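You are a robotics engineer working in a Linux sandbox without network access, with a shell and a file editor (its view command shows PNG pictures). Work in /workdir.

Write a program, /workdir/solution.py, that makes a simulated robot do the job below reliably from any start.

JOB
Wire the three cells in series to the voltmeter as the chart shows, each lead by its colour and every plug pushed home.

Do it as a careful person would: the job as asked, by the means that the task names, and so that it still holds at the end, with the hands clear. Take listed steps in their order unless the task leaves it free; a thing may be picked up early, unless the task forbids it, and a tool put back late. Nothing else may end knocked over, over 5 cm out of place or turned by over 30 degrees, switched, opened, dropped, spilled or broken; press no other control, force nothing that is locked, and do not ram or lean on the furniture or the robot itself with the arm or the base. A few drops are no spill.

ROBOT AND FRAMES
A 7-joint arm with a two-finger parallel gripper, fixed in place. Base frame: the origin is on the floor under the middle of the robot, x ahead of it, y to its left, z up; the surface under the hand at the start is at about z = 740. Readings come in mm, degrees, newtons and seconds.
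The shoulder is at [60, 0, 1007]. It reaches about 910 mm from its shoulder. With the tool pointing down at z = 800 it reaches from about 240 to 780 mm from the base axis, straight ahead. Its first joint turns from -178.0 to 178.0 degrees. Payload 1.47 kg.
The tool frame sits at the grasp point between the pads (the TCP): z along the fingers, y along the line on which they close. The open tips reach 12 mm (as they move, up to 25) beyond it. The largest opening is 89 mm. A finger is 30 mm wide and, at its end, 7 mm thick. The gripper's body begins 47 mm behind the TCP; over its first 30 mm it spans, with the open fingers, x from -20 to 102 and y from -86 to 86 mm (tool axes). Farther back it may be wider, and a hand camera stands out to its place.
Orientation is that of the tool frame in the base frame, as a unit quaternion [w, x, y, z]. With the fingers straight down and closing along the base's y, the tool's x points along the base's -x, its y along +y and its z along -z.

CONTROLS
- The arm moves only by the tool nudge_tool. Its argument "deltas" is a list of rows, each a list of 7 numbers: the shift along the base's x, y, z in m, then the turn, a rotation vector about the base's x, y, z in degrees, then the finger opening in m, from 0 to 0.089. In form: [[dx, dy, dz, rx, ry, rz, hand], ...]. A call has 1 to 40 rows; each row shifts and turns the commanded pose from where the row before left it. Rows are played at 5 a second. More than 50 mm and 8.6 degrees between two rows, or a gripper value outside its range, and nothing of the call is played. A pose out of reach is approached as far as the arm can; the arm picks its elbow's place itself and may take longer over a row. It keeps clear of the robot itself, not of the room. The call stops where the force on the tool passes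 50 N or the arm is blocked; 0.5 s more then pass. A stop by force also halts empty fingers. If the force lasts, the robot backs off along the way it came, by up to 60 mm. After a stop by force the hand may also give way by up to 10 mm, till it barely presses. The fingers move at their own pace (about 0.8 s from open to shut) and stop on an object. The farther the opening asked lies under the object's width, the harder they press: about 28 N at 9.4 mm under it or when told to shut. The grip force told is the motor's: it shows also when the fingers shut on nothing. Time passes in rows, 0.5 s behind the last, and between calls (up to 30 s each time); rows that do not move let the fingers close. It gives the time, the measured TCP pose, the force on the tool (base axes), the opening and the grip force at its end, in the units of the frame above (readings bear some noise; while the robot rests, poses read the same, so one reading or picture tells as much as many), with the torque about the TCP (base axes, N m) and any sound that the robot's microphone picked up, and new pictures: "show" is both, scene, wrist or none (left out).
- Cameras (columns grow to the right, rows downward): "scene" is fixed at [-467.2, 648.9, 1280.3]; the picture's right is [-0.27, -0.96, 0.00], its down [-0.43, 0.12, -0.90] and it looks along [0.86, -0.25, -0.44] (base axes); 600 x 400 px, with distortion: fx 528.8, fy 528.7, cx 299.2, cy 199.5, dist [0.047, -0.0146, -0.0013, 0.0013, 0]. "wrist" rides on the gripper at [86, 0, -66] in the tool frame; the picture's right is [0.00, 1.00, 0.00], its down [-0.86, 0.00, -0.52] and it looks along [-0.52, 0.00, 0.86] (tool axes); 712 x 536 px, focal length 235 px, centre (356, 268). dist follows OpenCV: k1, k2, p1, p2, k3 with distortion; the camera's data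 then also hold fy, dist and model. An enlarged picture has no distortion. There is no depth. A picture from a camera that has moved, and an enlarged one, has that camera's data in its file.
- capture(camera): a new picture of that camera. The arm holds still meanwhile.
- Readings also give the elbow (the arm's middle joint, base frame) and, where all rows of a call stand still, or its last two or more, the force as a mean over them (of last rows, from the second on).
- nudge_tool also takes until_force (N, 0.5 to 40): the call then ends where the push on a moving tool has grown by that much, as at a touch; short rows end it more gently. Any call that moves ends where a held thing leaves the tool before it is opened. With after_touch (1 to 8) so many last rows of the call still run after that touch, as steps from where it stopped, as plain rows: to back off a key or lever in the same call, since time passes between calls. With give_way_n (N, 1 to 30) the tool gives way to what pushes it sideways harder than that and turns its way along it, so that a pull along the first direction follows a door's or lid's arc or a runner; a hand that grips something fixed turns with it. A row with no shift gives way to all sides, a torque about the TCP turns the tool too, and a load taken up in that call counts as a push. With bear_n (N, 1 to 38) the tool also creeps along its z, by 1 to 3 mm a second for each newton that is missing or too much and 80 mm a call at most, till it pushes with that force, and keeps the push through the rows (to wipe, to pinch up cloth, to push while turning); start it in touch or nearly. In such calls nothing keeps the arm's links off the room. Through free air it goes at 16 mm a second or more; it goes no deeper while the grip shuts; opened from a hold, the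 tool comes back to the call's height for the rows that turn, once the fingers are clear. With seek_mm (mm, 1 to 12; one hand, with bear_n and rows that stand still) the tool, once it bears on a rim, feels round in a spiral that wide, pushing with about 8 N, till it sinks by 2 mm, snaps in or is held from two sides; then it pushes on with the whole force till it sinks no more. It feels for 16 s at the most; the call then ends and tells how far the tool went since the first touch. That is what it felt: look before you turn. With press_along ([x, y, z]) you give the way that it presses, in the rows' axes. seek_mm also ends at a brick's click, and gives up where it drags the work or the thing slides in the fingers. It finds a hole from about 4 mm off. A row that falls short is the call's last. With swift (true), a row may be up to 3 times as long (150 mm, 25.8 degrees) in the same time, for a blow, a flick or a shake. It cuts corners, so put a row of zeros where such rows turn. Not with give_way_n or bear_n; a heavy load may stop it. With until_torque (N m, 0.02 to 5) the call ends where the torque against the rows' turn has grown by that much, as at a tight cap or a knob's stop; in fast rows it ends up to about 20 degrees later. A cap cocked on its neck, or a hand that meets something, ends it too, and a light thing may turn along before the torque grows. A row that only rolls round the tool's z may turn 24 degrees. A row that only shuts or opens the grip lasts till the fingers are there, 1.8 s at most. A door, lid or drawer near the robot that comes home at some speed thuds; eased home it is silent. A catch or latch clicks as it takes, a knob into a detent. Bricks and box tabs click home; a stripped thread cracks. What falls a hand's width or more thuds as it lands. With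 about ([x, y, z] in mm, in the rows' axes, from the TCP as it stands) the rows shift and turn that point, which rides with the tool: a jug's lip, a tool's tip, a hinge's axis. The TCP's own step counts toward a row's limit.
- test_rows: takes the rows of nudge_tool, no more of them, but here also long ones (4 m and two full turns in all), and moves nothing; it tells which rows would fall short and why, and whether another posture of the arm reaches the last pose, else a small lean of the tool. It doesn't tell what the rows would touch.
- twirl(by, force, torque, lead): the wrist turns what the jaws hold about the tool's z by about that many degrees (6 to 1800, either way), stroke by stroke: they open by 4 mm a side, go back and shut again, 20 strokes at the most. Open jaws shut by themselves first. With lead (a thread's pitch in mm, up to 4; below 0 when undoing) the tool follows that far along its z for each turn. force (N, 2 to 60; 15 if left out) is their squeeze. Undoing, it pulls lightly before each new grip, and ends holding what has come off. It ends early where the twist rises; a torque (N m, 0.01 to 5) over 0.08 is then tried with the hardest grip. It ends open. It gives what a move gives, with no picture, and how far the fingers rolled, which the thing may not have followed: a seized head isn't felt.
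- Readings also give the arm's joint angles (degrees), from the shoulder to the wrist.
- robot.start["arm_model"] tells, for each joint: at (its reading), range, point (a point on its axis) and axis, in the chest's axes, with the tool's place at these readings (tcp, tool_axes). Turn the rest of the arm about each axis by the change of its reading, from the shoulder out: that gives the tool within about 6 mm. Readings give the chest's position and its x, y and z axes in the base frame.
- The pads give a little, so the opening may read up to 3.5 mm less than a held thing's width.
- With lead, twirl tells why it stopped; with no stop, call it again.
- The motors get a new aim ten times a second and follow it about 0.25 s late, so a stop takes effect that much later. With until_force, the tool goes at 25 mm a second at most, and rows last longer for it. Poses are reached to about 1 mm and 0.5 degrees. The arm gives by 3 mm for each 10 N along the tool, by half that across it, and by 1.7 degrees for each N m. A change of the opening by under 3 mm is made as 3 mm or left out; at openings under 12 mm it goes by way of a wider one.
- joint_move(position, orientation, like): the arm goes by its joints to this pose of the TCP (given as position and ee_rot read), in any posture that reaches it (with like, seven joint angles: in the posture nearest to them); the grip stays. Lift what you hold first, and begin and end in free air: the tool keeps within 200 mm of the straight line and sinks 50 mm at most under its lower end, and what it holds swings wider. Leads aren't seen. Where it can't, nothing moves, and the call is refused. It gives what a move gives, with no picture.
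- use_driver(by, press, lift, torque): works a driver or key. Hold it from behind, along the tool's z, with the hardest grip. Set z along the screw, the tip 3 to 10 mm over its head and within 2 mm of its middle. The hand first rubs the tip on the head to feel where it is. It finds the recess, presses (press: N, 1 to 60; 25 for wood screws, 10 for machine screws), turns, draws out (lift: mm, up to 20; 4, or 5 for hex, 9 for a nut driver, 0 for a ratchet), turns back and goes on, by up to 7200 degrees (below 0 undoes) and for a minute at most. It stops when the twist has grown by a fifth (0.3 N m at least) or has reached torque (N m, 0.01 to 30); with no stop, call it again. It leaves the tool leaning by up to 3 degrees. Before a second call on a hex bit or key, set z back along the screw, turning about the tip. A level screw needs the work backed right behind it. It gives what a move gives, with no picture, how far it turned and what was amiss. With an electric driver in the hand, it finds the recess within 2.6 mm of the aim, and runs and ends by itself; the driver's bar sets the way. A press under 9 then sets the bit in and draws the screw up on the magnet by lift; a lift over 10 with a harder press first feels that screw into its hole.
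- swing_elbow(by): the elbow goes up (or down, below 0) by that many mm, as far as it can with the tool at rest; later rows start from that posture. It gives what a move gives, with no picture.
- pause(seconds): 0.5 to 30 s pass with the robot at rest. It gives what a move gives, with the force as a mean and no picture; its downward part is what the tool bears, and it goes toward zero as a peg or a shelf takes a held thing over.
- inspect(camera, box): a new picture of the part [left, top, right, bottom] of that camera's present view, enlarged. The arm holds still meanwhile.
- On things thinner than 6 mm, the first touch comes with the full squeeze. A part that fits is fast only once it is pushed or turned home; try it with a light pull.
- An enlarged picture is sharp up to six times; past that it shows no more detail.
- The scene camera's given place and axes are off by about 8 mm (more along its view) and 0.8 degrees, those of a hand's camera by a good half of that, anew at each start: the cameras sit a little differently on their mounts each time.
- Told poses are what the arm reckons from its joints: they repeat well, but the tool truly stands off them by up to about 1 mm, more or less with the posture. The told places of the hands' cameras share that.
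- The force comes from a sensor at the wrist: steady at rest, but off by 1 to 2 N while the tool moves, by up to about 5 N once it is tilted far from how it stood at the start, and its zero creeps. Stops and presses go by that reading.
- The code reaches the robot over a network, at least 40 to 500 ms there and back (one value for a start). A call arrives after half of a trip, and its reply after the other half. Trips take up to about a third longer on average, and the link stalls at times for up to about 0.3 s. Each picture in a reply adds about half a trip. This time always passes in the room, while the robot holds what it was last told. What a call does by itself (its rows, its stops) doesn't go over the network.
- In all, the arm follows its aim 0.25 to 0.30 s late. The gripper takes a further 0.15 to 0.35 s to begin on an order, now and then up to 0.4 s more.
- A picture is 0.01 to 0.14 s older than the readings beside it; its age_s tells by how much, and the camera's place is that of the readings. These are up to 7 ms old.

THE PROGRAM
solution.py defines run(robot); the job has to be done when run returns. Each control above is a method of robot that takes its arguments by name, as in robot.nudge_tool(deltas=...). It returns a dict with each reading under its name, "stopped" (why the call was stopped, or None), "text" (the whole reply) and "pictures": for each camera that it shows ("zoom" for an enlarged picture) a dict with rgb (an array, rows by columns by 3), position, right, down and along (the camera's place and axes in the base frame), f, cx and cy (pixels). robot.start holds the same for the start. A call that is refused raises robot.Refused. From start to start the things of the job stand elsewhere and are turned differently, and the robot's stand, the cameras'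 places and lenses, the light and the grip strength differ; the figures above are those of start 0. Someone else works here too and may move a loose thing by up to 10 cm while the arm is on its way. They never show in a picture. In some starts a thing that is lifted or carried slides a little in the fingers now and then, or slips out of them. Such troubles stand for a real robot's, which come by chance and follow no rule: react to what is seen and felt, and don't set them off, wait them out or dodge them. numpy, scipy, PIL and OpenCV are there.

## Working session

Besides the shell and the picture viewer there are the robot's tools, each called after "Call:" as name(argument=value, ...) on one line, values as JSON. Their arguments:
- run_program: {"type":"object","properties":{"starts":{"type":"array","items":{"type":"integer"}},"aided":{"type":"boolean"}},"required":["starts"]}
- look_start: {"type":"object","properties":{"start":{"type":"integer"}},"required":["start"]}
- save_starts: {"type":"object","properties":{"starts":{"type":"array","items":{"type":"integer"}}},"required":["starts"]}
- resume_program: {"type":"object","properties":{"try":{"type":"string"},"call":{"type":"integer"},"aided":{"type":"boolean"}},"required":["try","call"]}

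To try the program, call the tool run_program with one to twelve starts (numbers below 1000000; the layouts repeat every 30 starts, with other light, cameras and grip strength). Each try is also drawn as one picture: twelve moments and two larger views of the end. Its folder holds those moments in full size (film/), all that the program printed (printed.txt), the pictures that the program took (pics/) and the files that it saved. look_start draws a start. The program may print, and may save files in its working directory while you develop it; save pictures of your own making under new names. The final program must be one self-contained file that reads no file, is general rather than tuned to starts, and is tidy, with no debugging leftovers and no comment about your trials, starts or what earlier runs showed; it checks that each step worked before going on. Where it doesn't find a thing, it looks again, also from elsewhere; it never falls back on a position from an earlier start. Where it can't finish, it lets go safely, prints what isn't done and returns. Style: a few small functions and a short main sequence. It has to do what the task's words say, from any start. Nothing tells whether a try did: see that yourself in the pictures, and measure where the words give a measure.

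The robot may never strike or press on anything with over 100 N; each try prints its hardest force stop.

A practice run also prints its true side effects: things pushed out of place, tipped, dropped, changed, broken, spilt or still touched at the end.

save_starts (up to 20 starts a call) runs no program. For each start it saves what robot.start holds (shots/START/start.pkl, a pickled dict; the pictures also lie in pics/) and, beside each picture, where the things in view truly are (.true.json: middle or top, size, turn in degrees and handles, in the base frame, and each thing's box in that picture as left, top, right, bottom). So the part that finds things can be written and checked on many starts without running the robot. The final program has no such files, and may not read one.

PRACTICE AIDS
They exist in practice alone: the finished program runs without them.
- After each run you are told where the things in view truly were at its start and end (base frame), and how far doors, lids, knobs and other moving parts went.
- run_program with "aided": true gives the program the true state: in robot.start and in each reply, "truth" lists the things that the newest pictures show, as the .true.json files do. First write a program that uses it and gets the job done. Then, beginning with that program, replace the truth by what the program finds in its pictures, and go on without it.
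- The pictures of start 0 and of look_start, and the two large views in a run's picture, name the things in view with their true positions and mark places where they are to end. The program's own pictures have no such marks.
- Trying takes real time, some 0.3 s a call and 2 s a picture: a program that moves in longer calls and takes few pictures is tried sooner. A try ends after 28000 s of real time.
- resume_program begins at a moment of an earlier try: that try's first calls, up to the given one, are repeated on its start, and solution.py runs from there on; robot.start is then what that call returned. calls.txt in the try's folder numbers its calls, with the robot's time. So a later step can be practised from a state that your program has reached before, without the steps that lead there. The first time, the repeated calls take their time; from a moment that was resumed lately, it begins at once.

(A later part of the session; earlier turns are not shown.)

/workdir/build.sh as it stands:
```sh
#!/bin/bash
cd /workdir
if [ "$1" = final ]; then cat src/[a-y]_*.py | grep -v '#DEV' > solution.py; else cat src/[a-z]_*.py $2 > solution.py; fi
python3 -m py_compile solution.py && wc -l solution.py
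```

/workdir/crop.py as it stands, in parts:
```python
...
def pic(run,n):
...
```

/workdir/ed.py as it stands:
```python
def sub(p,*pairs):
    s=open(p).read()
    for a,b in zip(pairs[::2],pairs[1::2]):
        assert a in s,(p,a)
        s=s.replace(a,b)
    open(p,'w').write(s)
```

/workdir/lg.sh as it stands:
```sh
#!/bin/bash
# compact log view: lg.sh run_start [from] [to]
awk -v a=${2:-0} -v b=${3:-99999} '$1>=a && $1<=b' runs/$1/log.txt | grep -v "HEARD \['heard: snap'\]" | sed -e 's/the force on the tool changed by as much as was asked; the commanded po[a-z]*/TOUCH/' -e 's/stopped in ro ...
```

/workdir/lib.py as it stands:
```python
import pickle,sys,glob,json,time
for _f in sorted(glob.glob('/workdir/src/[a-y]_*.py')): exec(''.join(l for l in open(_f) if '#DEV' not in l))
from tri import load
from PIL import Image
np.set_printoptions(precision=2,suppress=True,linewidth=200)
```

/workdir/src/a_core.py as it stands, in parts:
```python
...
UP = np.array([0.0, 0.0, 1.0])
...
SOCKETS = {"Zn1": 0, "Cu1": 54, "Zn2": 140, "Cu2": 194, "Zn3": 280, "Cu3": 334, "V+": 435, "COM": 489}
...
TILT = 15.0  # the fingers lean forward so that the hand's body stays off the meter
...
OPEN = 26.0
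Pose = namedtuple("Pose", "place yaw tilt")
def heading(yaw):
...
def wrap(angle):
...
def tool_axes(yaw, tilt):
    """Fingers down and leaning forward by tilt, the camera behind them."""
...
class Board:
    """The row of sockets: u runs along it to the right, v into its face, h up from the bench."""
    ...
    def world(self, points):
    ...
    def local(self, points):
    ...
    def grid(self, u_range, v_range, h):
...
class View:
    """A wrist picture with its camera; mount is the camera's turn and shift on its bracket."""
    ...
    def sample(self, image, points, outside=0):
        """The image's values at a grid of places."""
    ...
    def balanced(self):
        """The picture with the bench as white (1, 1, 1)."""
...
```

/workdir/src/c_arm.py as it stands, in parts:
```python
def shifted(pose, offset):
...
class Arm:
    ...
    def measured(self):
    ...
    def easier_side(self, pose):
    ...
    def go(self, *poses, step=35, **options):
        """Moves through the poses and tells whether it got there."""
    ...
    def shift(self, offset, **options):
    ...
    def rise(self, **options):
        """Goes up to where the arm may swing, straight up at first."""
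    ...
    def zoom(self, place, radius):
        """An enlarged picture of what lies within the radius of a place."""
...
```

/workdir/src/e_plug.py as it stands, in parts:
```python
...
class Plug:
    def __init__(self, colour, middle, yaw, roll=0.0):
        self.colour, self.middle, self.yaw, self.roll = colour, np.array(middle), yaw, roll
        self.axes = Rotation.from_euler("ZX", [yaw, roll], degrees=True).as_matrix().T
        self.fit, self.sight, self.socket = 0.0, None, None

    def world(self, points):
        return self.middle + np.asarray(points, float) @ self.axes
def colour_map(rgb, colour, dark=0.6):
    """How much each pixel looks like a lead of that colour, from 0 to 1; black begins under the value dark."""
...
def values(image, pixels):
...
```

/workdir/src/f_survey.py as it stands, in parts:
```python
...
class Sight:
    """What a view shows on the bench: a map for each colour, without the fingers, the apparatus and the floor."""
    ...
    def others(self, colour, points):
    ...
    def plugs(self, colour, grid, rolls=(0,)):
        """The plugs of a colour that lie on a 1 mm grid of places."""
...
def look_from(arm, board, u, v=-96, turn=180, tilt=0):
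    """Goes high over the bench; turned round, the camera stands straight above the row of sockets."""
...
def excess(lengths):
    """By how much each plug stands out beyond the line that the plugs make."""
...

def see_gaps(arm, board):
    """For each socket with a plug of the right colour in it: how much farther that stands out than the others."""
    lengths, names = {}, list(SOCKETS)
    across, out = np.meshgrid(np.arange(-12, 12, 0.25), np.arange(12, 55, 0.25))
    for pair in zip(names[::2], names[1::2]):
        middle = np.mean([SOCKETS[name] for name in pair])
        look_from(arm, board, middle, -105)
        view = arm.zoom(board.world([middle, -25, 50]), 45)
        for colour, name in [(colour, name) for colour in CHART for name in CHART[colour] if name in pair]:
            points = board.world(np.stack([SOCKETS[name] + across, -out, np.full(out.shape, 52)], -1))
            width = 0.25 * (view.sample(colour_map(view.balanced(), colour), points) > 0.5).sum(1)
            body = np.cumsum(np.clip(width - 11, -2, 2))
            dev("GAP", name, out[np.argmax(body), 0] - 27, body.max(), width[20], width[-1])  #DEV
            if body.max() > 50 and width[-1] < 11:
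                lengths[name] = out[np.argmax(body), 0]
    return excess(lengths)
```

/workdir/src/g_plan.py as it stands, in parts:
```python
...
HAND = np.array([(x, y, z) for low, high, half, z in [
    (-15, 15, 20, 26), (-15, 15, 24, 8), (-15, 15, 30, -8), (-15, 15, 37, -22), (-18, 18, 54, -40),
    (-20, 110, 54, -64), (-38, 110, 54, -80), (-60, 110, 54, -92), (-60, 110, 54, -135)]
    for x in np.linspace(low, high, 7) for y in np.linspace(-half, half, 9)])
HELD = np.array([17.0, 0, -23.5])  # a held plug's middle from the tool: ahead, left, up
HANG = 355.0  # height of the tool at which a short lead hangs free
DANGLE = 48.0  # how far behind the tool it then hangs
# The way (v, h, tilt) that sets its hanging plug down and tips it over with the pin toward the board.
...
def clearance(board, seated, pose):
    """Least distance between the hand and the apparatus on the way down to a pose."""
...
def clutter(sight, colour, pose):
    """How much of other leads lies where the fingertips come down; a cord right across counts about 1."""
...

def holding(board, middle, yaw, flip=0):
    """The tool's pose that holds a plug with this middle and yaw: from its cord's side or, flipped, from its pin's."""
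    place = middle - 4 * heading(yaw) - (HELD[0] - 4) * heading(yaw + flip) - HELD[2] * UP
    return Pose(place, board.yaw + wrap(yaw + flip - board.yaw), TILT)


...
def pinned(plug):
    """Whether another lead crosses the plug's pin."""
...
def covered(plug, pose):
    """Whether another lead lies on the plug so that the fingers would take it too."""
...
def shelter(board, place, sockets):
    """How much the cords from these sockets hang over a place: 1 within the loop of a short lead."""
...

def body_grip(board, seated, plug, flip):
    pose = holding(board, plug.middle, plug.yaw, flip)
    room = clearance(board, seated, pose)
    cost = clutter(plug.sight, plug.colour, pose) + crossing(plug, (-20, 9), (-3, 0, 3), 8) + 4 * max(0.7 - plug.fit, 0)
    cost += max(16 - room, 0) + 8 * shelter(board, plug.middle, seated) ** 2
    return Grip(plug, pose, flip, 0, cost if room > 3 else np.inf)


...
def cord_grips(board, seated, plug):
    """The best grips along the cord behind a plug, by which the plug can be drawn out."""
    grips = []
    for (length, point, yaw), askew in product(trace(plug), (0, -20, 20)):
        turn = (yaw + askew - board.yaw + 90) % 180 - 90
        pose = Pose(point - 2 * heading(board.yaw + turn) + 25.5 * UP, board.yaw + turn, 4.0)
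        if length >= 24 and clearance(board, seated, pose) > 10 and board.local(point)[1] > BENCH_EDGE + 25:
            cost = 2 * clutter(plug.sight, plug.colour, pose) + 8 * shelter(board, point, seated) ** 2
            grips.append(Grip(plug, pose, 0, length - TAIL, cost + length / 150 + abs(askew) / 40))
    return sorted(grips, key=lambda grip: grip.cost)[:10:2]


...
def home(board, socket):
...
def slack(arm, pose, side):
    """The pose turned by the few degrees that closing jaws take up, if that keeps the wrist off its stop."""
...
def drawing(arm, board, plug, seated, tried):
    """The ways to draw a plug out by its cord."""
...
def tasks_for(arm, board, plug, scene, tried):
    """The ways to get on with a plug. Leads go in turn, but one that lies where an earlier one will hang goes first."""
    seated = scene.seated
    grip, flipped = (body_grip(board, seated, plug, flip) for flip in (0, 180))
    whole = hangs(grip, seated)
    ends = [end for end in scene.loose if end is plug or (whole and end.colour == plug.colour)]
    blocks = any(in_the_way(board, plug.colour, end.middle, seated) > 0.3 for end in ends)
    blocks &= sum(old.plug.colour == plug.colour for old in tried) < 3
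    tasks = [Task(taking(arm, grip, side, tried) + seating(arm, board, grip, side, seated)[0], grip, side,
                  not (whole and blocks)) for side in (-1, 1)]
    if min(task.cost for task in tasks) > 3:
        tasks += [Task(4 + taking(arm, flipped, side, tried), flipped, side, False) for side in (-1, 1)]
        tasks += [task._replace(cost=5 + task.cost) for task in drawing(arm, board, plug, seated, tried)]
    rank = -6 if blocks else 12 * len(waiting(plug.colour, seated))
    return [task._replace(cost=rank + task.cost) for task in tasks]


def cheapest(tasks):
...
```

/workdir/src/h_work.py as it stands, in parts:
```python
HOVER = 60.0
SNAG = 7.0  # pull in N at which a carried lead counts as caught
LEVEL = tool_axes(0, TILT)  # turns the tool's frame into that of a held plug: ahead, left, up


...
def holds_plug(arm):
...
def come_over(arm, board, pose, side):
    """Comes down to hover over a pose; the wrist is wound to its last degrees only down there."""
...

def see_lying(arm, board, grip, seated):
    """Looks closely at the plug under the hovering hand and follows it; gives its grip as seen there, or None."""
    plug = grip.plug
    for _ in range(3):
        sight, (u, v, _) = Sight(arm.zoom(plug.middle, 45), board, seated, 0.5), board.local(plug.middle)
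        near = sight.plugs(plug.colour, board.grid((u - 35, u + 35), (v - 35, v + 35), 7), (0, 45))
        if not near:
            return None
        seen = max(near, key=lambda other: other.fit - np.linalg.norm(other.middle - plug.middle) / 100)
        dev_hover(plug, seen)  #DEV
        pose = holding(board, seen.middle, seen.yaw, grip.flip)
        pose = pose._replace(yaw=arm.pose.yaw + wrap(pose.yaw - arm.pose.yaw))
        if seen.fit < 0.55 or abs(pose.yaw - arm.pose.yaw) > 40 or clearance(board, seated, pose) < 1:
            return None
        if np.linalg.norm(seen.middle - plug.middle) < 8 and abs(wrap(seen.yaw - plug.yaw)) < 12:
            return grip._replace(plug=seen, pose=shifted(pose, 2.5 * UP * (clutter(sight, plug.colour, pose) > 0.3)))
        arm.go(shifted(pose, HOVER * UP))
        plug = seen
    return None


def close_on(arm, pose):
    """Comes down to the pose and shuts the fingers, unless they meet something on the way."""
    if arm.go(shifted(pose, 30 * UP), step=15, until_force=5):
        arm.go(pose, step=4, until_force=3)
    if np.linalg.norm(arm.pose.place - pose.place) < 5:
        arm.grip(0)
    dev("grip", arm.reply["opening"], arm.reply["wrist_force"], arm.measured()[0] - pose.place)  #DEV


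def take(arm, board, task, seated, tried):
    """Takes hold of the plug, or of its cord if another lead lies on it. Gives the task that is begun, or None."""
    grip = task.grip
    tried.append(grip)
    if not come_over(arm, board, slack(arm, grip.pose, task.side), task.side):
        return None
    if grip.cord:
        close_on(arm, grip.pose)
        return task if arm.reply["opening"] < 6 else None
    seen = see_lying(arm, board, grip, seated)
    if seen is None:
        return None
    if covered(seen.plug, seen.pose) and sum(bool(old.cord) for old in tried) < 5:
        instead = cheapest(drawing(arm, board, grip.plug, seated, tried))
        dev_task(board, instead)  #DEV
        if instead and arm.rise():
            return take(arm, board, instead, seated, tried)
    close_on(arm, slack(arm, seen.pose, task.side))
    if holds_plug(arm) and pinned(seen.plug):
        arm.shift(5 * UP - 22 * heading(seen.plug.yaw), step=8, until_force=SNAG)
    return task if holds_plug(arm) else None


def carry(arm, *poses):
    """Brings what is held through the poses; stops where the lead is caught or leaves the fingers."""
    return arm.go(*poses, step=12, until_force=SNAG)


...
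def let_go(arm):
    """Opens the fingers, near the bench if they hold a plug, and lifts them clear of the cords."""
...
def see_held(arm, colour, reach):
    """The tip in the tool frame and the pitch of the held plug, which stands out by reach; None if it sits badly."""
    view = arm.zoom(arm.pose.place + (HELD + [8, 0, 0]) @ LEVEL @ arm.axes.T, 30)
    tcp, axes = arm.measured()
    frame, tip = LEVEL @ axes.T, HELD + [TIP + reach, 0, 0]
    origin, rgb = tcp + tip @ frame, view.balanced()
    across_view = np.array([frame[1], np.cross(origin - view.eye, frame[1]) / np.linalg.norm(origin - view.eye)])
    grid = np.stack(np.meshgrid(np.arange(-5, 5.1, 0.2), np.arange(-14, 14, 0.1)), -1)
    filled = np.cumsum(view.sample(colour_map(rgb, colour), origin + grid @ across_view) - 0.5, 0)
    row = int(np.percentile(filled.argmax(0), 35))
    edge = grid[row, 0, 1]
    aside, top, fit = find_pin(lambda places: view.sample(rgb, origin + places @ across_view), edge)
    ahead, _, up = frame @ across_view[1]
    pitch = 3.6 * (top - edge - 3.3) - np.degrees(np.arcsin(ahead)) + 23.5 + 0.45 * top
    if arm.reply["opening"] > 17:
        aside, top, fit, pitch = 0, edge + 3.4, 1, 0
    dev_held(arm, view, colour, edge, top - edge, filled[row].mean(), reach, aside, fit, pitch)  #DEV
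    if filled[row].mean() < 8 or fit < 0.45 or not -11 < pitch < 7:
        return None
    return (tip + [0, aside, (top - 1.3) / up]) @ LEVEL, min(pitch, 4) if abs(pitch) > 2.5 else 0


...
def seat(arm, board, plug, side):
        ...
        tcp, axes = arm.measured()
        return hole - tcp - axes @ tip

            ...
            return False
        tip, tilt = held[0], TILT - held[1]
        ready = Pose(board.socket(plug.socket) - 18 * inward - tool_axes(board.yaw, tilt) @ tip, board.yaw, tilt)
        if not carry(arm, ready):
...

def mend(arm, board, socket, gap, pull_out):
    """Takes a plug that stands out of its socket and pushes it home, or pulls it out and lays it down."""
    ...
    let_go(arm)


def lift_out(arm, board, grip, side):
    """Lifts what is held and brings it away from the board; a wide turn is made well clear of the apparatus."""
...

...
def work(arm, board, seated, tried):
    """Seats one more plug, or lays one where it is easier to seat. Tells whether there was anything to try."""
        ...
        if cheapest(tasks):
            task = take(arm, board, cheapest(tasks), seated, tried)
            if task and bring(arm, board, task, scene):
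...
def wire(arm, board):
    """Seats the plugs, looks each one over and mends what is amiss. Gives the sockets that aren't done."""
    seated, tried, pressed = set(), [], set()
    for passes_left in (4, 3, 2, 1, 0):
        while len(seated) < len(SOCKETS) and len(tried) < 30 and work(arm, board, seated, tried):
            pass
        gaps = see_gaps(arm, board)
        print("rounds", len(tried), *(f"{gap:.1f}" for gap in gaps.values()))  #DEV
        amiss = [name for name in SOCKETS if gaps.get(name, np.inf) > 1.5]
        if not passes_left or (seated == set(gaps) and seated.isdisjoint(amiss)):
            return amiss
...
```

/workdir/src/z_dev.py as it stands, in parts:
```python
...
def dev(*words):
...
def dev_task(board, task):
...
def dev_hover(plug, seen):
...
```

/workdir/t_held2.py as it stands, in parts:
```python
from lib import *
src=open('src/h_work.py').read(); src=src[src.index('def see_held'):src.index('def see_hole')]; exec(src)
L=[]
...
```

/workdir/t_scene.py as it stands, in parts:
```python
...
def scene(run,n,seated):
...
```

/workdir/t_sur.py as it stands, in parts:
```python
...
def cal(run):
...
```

View /workdir/v/a.png

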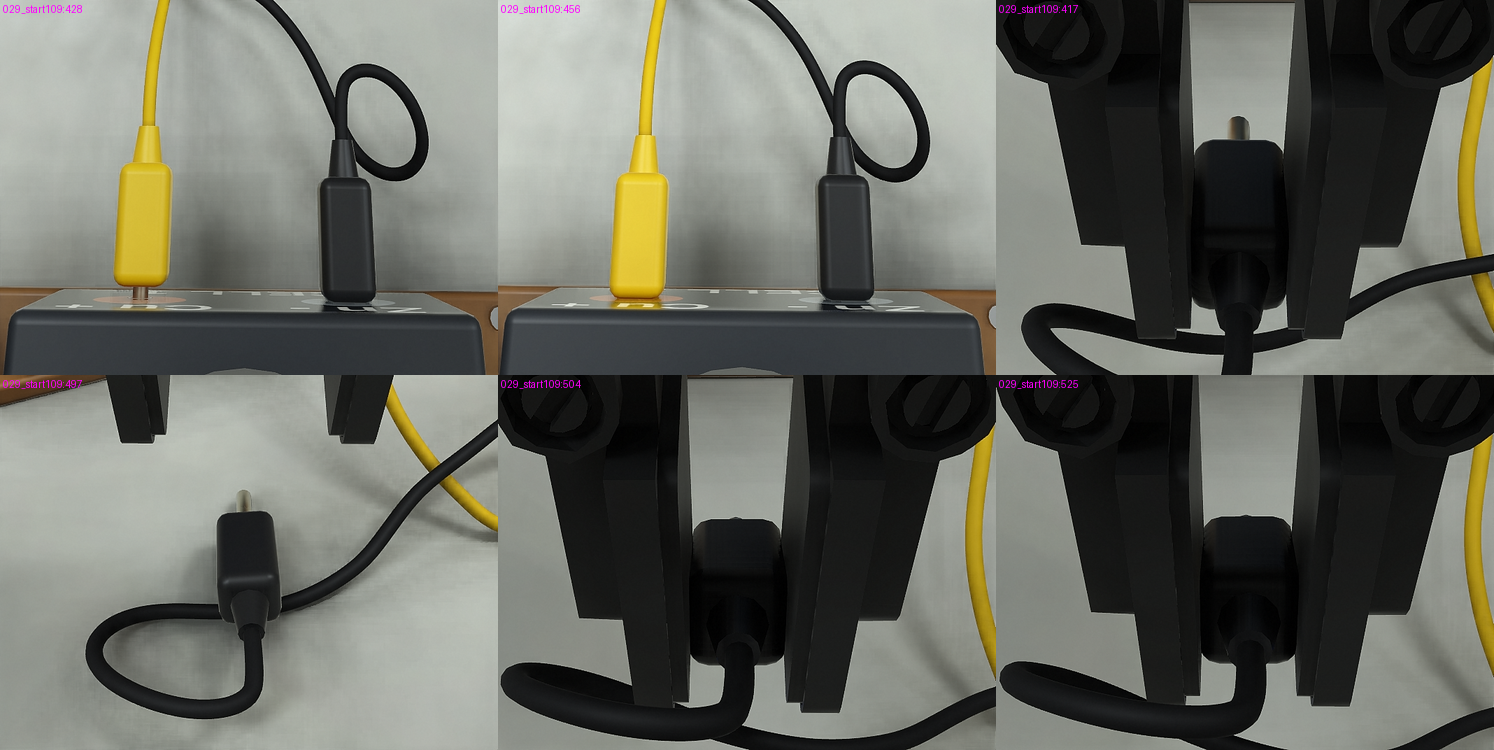

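```bash
cd /workdir; cp -r src old/src_029; cat runs/02[0-9]*/log.txt | awk '$3=="grip" && $4<10 {print $4}' | sort -n | uniq -c | tr '\n' ' '; cat > t_gap.py <<'E'
from crop import *
import os
def old(view,board,colour,name):
    across, out = np.meshgrid(np.arange(-12, 12, 0.25), np.arange(12, 55, 0.25))
    points = board.world(np.stack([SOCKETS[name] + across, -out, np.full(out.shape, 52)], -1))
    width = 0.25 * (view.sample(colour_map(view.balanced(), colour), points) > 0.5).sum(1)
    body = np.cumsum(np.clip(width - 11, -2, 2))
    return out[np.argmax(body), 0] if body.max() > 50 and width[-1] < 11 else None
n=0
for f in sorted(glob.glob('runs/02[0-9]_*/log.txt')):
    run=f.split('/')[1]
    G=[(int(l.split()[0]),l.split()[3]) for l in open(f) if ' GAP ' in l]
    if not G: continue
    b,m=cal(run)
    for c,name in G:
        v=View(pic(run,c)[0],m); colour=[k for k in CHART if name in CHART[k]][0]
        a,z=old(v,b,colour,name),standing_out(v,b,colour,name); n+=1
        if (a is None)!=(z is None) or (a and abs(a-z)>0.5): print(run,c,name,a,z)
print(n)
E
python3 - <<'E'
from ed import sub
s=open('src/f_survey.py').read()
a=s.index('def see_gaps')
s=s[:a]+'''def standing_out(view, board, colour, name):
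    """How far from the face the body of a plug of that colour ends, seen from above the socket; None without one."""
    across, out = np.meshgrid(np.arange(-14, 14, 0.25), np.arange(12, 55, 0.25))
    points = board.world(np.stack([SOCKETS[name] + across, -out, np.full(out.shape, 52)], -1))
    shown = view.sample(colour_map(view.balanced(), colour), points) > 0.5
    middle = 28 + np.argmax(gaussian_filter1d(shown[:40].mean(0), 16)[28:-28])
    flanks = np.minimum(shown[:, middle - 24:middle - 19].mean(1), shown[:, middle + 20:middle + 25].mean(1))
    body = np.cumsum(flanks - 0.5)
    dev("GAP", name, out[np.argmax(body), 0] - 27, body.max())  #DEV
    return out[np.argmax(body), 0] if body.max() > 12 and np.argmax(body) < len(body) - 8 else None


def see_gaps(arm, board):
    """For each socket with a plug of the right colour in it: how much farther that stands out than the others."""
    lengths, names = {}, list(SOCKETS)
    for pair in zip(names[::2], names[1::2]):
        middle = np.mean([SOCKETS[name] for name in pair])
        look_from(arm, board, middle, -105)
        view = arm.zoom(board.world([middle, -25, 50]), 45)
        lengths.update({name: standing_out(view, board, colour, name)
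                        for colour in CHART for name in CHART[colour] if name in pair})
    return excess({name: length for name, length in lengths.items() if length})
'''
open('src/f_survey.py','w').write(s)
E
python3 t_gap.py
```

```text
      7 0.00       1 0.50       1 0.80       1 1.20       1 1.30       1 1.50       1 1.60       1 1.90       3 2.00       3 2.30       4 2.40       1 2.60       3 2.70       1 2.80      12 2.90       1 3.00       3 3.20       1 4.10 020_start43 269 COM 27.0 26.25
023_start53 227 COM 27.75 27.0
027_start63 314 Zn2 29.75 29.0
027_start63 320 V+ 30.5 29.75
027_start63 342 Zn2 29.5 28.75
027_start63 348 V+ 30.5 29.75
027_start63 483 Zn2 29.5 28.75
027_start63 511 Zn2 29.75 29.0
029_start109 428 Zn1 30.5 25.5
029_start109 456 Zn1 30.25 25.75
576
```

```bash
cd /workdir; for f in $(grep -lE " grip 0\.[0-9]" runs/02[0-9]*/log.txt | grep -v start109); do r=$(basename $(dirname $f)); W=150 ./lg.sh $r | grep -E "TASK|s grip [0-9]" | grep -B1 -A1 -E "s grip 0\." | cut -c1-80 | sed "s/^/$r /"; done
```

```text
020_start41 238 760s TASK black [-60. 16.] cord side -1 -> Zn1 lay cost 5.50 grip 0.50
020_start41 243 776s grip 0.50 [0.1, -0.2, -0.1] [-0.6 0. 1.2]
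020_start41 252 805s TASK black [-11. -73.] side -1 -> Zn1 seat cost 2.66 grip 0.08
023_start50  72 267s TASK red [446. -84.] side 1 -> V+ seat cost 0.89 grip 0.86
023_start50  78 282s grip 0.00 [-1.5, -0.7, 1.0] [-0. 2.2 4.7]
023_start50  85 305s TASK red [454. -73.] side 1 -> V+ seat cost 3.47 grip 0.86
029_start104 264 751s TASK black [283. -114.] cord side -1 -> COM lay cost 6.04 grip 1.03
029_start104 269 764s grip 0.80 [-0.7, 0.5, 0.7] [-0.2 -0.1 0. ]
029_start104 280 810s TASK black [471. -130.] side 1 -> COM seat cost 0.45 grip 0.40
```

```bash
cd /workdir; python3 - <<'E'
from ed import sub
sub('src/e_plug.py','''        self.fit, self.sight, self.socket = 0.0, None, None
''','''        self.fit, self.sight, self.socket = 0.0, None, None
        self.pitch = 0.0  # how far its pin pointed up in the fingers, where that was too far to seat it
''')
sub('src/g_plan.py',
'''HELD = np.array([17.0, 0, -23.5])  # a held plug's middle from the tool: ahead, left, up
''','''HELD = np.array([17.0, 0, -23.5])  # a held plug's middle from the tool: ahead, left, up
LEVEL = tool_axes(0, TILT)  # turns the tool's frame into that of a held plug
''',
'''def holding(board, middle, yaw, flip=0):''','''def holding(board, middle, yaw, flip=0, tilt=TILT):''',
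'''    place = middle - 4 * heading(yaw) - (HELD[0] - 4) * heading(yaw + flip) - HELD[2] * UP
    return Pose(place, board.yaw + wrap(yaw + flip - board.yaw), TILT)
''','''    place = middle - 4 * heading(yaw) - tool_axes(yaw + flip, tilt) @ ((HELD - [4, 0, 0]) @ LEVEL)
    return Pose(place, board.yaw + wrap(yaw + flip - board.yaw), tilt)
''',
'''def body_grip(board, seated, plug, flip):
    pose = holding(board, plug.middle, plug.yaw, flip)
''','''def body_grip(board, seated, plug, flip, tried):
    """The grip on a plug's body. If it last sat pitched in the fingers, they now lean half as far that way."""
    pitch = 0 if flip else sum(old.plug.pitch for old in tried if old.plug.socket == plug.socket)
    pose = holding(board, plug.middle, plug.yaw, flip, TILT + np.clip(pitch / 2, -10, 4))
''',
'''body_grip(board, seated, plug, flip) for flip''','''body_grip(board, seated, plug, flip, tried) for flip''',
'''pose) + 8 * shelter(board, point, seated) ** 2''','''pose) + 14 * shelter(board, point, seated) ** 2''')
s=open('src/h_work.py').read()
a=s.index('def see_lying'); b=s.index('def close_on')
s=s[:a]+'''def see_lying(arm, board, grip, seated):
    """Looks closely at the plug under the hovering hand and follows it.

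    Gives its grip as seen there, at an endless cost if it can't be taken from here, or None if it is gone.
    """
    plug = grip.plug
    for _ in range(3):
        sight, (u, v, _) = Sight(arm.zoom(plug.middle, 45), board, seated, 0.5), board.local(plug.middle)
        near = sight.plugs(plug.colour, board.grid((u - 35, u + 35), (v - 35, v + 35), 7), (0, 45))
        seen = max(near, key=lambda other: other.fit - np.linalg.norm(other.middle - plug.middle) / 100, default=None)
        if seen is None or seen.fit < 0.55:
            return None
        dev_hover(plug, seen)  #DEV
        pose = holding(board, seen.middle, seen.yaw, grip.flip, grip.pose.tilt)
        pose = pose._replace(yaw=arm.pose.yaw + wrap(pose.yaw - arm.pose.yaw))
        if abs(pose.yaw - arm.pose.yaw) > 40 or clearance(board, seated, pose) < 1:
            return grip._replace(plug=seen, cost=np.inf)
        if np.linalg.norm(seen.middle - plug.middle) < 8 and abs(wrap(seen.yaw - plug.yaw)) < 12:
            return grip._replace(plug=seen, pose=shifted(pose, 2.5 * UP * (clutter(sight, plug.colour, pose) > 0.3)))
        arm.go(shifted(pose, HOVER * UP))
        plug = seen
    return None


'''+s[b:]
a=s.index('def take('); b=s.index('def carry')
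s=s[:a]+'''def second_thoughts(arm, board, planned, seen, scene, tried):
    """The ways to go on if the close look speaks against the planned grip."""
    if np.isinf(seen.cost):
        seen.plug.socket, seen.plug.sight = planned.plug.socket, planned.plug.sight
        return tasks_for(arm, board, seen.plug, scene, tried) if planned.plug in scene.loose else []
    if covered(seen.plug, seen.pose) and sum(bool(old.cord) for old in tried) < 5:
        return drawing(arm, board, planned.plug, scene.seated, tried)
    return []


def take(arm, board, task, scene, tried):
    """Takes hold of the plug, or of its cord if another lead lies on it. Gives the task that is begun, or None."""
    grip = task.grip
    tried.append(grip)
    if not come_over(arm, board, slack(arm, grip.pose, task.side), task.side):
        return None
    if grip.cord:
        close_on(arm, grip.pose)
        return task if arm.reply["opening"] < 6 else None
    seen = see_lying(arm, board, grip, scene.seated)
    instead = seen and cheapest(second_thoughts(arm, board, grip, seen, scene, tried))
    dev_task(board, instead)  #DEV
    if instead and arm.rise():
        return take(arm, board, instead, scene, tried)
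    if instead or not seen or np.isinf(seen.cost):
        return None
    close_on(arm, slack(arm, seen.pose, task.side))
    if holds_plug(arm) and pinned(seen.plug):
        arm.shift(5 * UP - 22 * heading(seen.plug.yaw), step=8, until_force=SNAG)
    return task if holds_plug(arm) else None


'''+s[b:]
open('src/h_work.py','w').write(s)
sub('src/h_work.py','''LEVEL = tool_axes(0, TILT)  # turns the tool's frame into that of a held plug: ahead, left, up
''','''ROUNDS = 40  # grips that are tried before giving up
''',
'''    """The tip in the tool frame and the pitch of the held plug, which stands out by reach; None if it sits badly."""''',
'''    """The tip in the tool frame and the pitch of the held plug, which stands out by reach; None if it isn't there."""''',
'''    if filled[row].mean() < 8 or fit < 0.45 or not -11 < pitch < 7:
        return None
    return (tip + [0, aside, (top - 1.3) / up]) @ LEVEL, min(pitch, 4) if abs(pitch) > 2.5 else 0
''','''    if fit < 0.45:
        pitch = -12  # the pin points so far down that the body hides it
    return ((tip + [0, aside, (top - 1.3) / up]) @ LEVEL, pitch) if filled[row].mean() > 8 else None
''',
'''        tip, tilt = held[0], TILT - held[1]
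''','''        tip, pitch = held
        if not -11 < pitch < 7:
            plug.pitch = pitch
            return False
        tilt = TILT - min(pitch, 4) * (abs(pitch) > 2.5)
''',
'''cheapest(tasks), seated, tried)''','''cheapest(tasks), scene, tried)''',
'''    seated, tried, pressed = set(), [], set()
    for passes_left in (4, 3, 2, 1, 0):
        while len(seated) < len(SOCKETS) and len(tried) < 30 and work(arm, board, seated, tried):
            pass
        gaps = see_gaps(arm, board)
        print("rounds", len(tried), *(f"{gap:.1f}" for gap in gaps.values()))  #DEV
        amiss = [name for name in SOCKETS if gaps.get(name, np.inf) > 1.5]
''','''    seated, tried, pressed, snapped = set(), [], set(), set()
    for passes_left in (4, 3, 2, 1, 0):
        before = set(seated)
        while len(seated) < len(SOCKETS) and len(tried) < ROUNDS and work(arm, board, seated, tried):
            snapped |= seated - before
        gaps = see_gaps(arm, board)
        print("rounds", len(tried), *(f"{gap:.1f}" for gap in gaps.values()))  #DEV
        amiss = [name for name in SOCKETS if gaps.get(name, np.inf) > 1.5]
''')
E
sed -n '/^def wire/,/^def run/p' src/h_work.py
```

```text
def wire(arm, board):
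    """Seats the plugs, looks each one over and mends what is amiss. Gives the sockets that aren't done."""
    seated, tried, pressed, snapped = set(), [], set(), set()
    for passes_left in (4, 3, 2, 1, 0):
        before = set(seated)
        while len(seated) < len(SOCKETS) and len(tried) < ROUNDS and work(arm, board, seated, tried):
            snapped |= seated - before
        gaps = see_gaps(arm, board)
        print("rounds", len(tried), *(f"{gap:.1f}" for gap in gaps.values()))  #DEV
        amiss = [name for name in SOCKETS if gaps.get(name, np.inf) > 1.5]
        if not passes_left or (seated == set(gaps) and seated.isdisjoint(amiss)):
            return amiss
        seated = set(gaps)
        for name in seated.intersection(amiss):
            pull_out = name in pressed and passes_left > 2 and len(tried) < 25
            mend(arm, board, name, gaps[name], pull_out)
            pressed.add(name)


def run(robot):
```

```bash
cd /workdir; python3 - <<'E'
from ed import sub
s=open('src/h_work.py').read()
a=s.index('def mend('); b=s.index('def lift_out')
s=s[:a]+'''def mend(arm, board, socket, gap):
    """Takes a plug that stands out of its socket and pushes it home."""
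    pose = shifted(home(board, socket), -gap * board.axes[1])
    if come_over(arm, board, pose, arm.easier_side(pose)):
        close_on(arm, pose)
    if holds_plug(arm):
        arm.shift((gap + 18) * board.axes[1], step=2, until_force=30)
        dev("again", socket, board.local(arm.measured()[0]), "snap" in arm.reply["text"])  #DEV
        arm.grip(OPEN)
    let_go(arm)


'''+s[b:]
a=s.index('def wire('); b=s.index('def run(')
s=s[:a]+'''def wire(arm, board):
    """Seats the plugs, looks each one over and mends what is amiss. Gives the sockets that aren't done."""
    seated, tried = set(), []
    for passes_left in (3, 2, 1, 0):
        while len(seated) < len(SOCKETS) and len(tried) < ROUNDS and work(arm, board, seated, tried):
            pass
        gaps = see_gaps(arm, board)
        print("rounds", len(tried), *(f"{gap:.1f}" for gap in gaps.values()))  #DEV
        amiss = [name for name in SOCKETS if gaps.get(name, np.inf) > 1.5]
        if not passes_left or (seated == set(gaps) and seated.isdisjoint(amiss)):
            return amiss
        seated = set(gaps)
        for name in seated.intersection(amiss):
            mend(arm, board, name, gaps[name])


'''+s[b:]
open('src/h_work.py','w').write(s)
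E
./build.sh dev; python3 t_scene.py 029_start109 354 -Zn1 | head -5; python3 - <<'E'
from lib import *
b=Board(300,600,45)
for t in (15,9,19):
    p=holding(b,b.world([0,-100,7]),45,0,t); print(b.local(p.place), (b.local(p.place+HAND@tool_axes(p.yaw,p.tilt).T))[:,2].min())
E
```

```text
1218 solution.py
0.20493054389953613
Zn1 17.1 side -1 cord 0 flip 180 [  36. -122.   30.] -51 [  -0. -181.   30.]
Zn1 19.2 side -1 cord 59.5 flip 0 [ 89. -81.  28.] -48 [  -0. -240.   29.]
Zn1 19.4 side -1 cord 83.5 flip 0 [107. -66.  28.] -48 [ -60. -190.   29.]
Zn1 19.7 side -1 cord 51.5 flip 0 [ 82. -86.  28.] -71 [ -40. -140.   29.]
[  -0.  -117.    30.5] 1.5036428399464512
[   0.   -114.47   31.73] 3.7037207325568033
[   0.   -118.61   29.54] 0.06891573999268985
```

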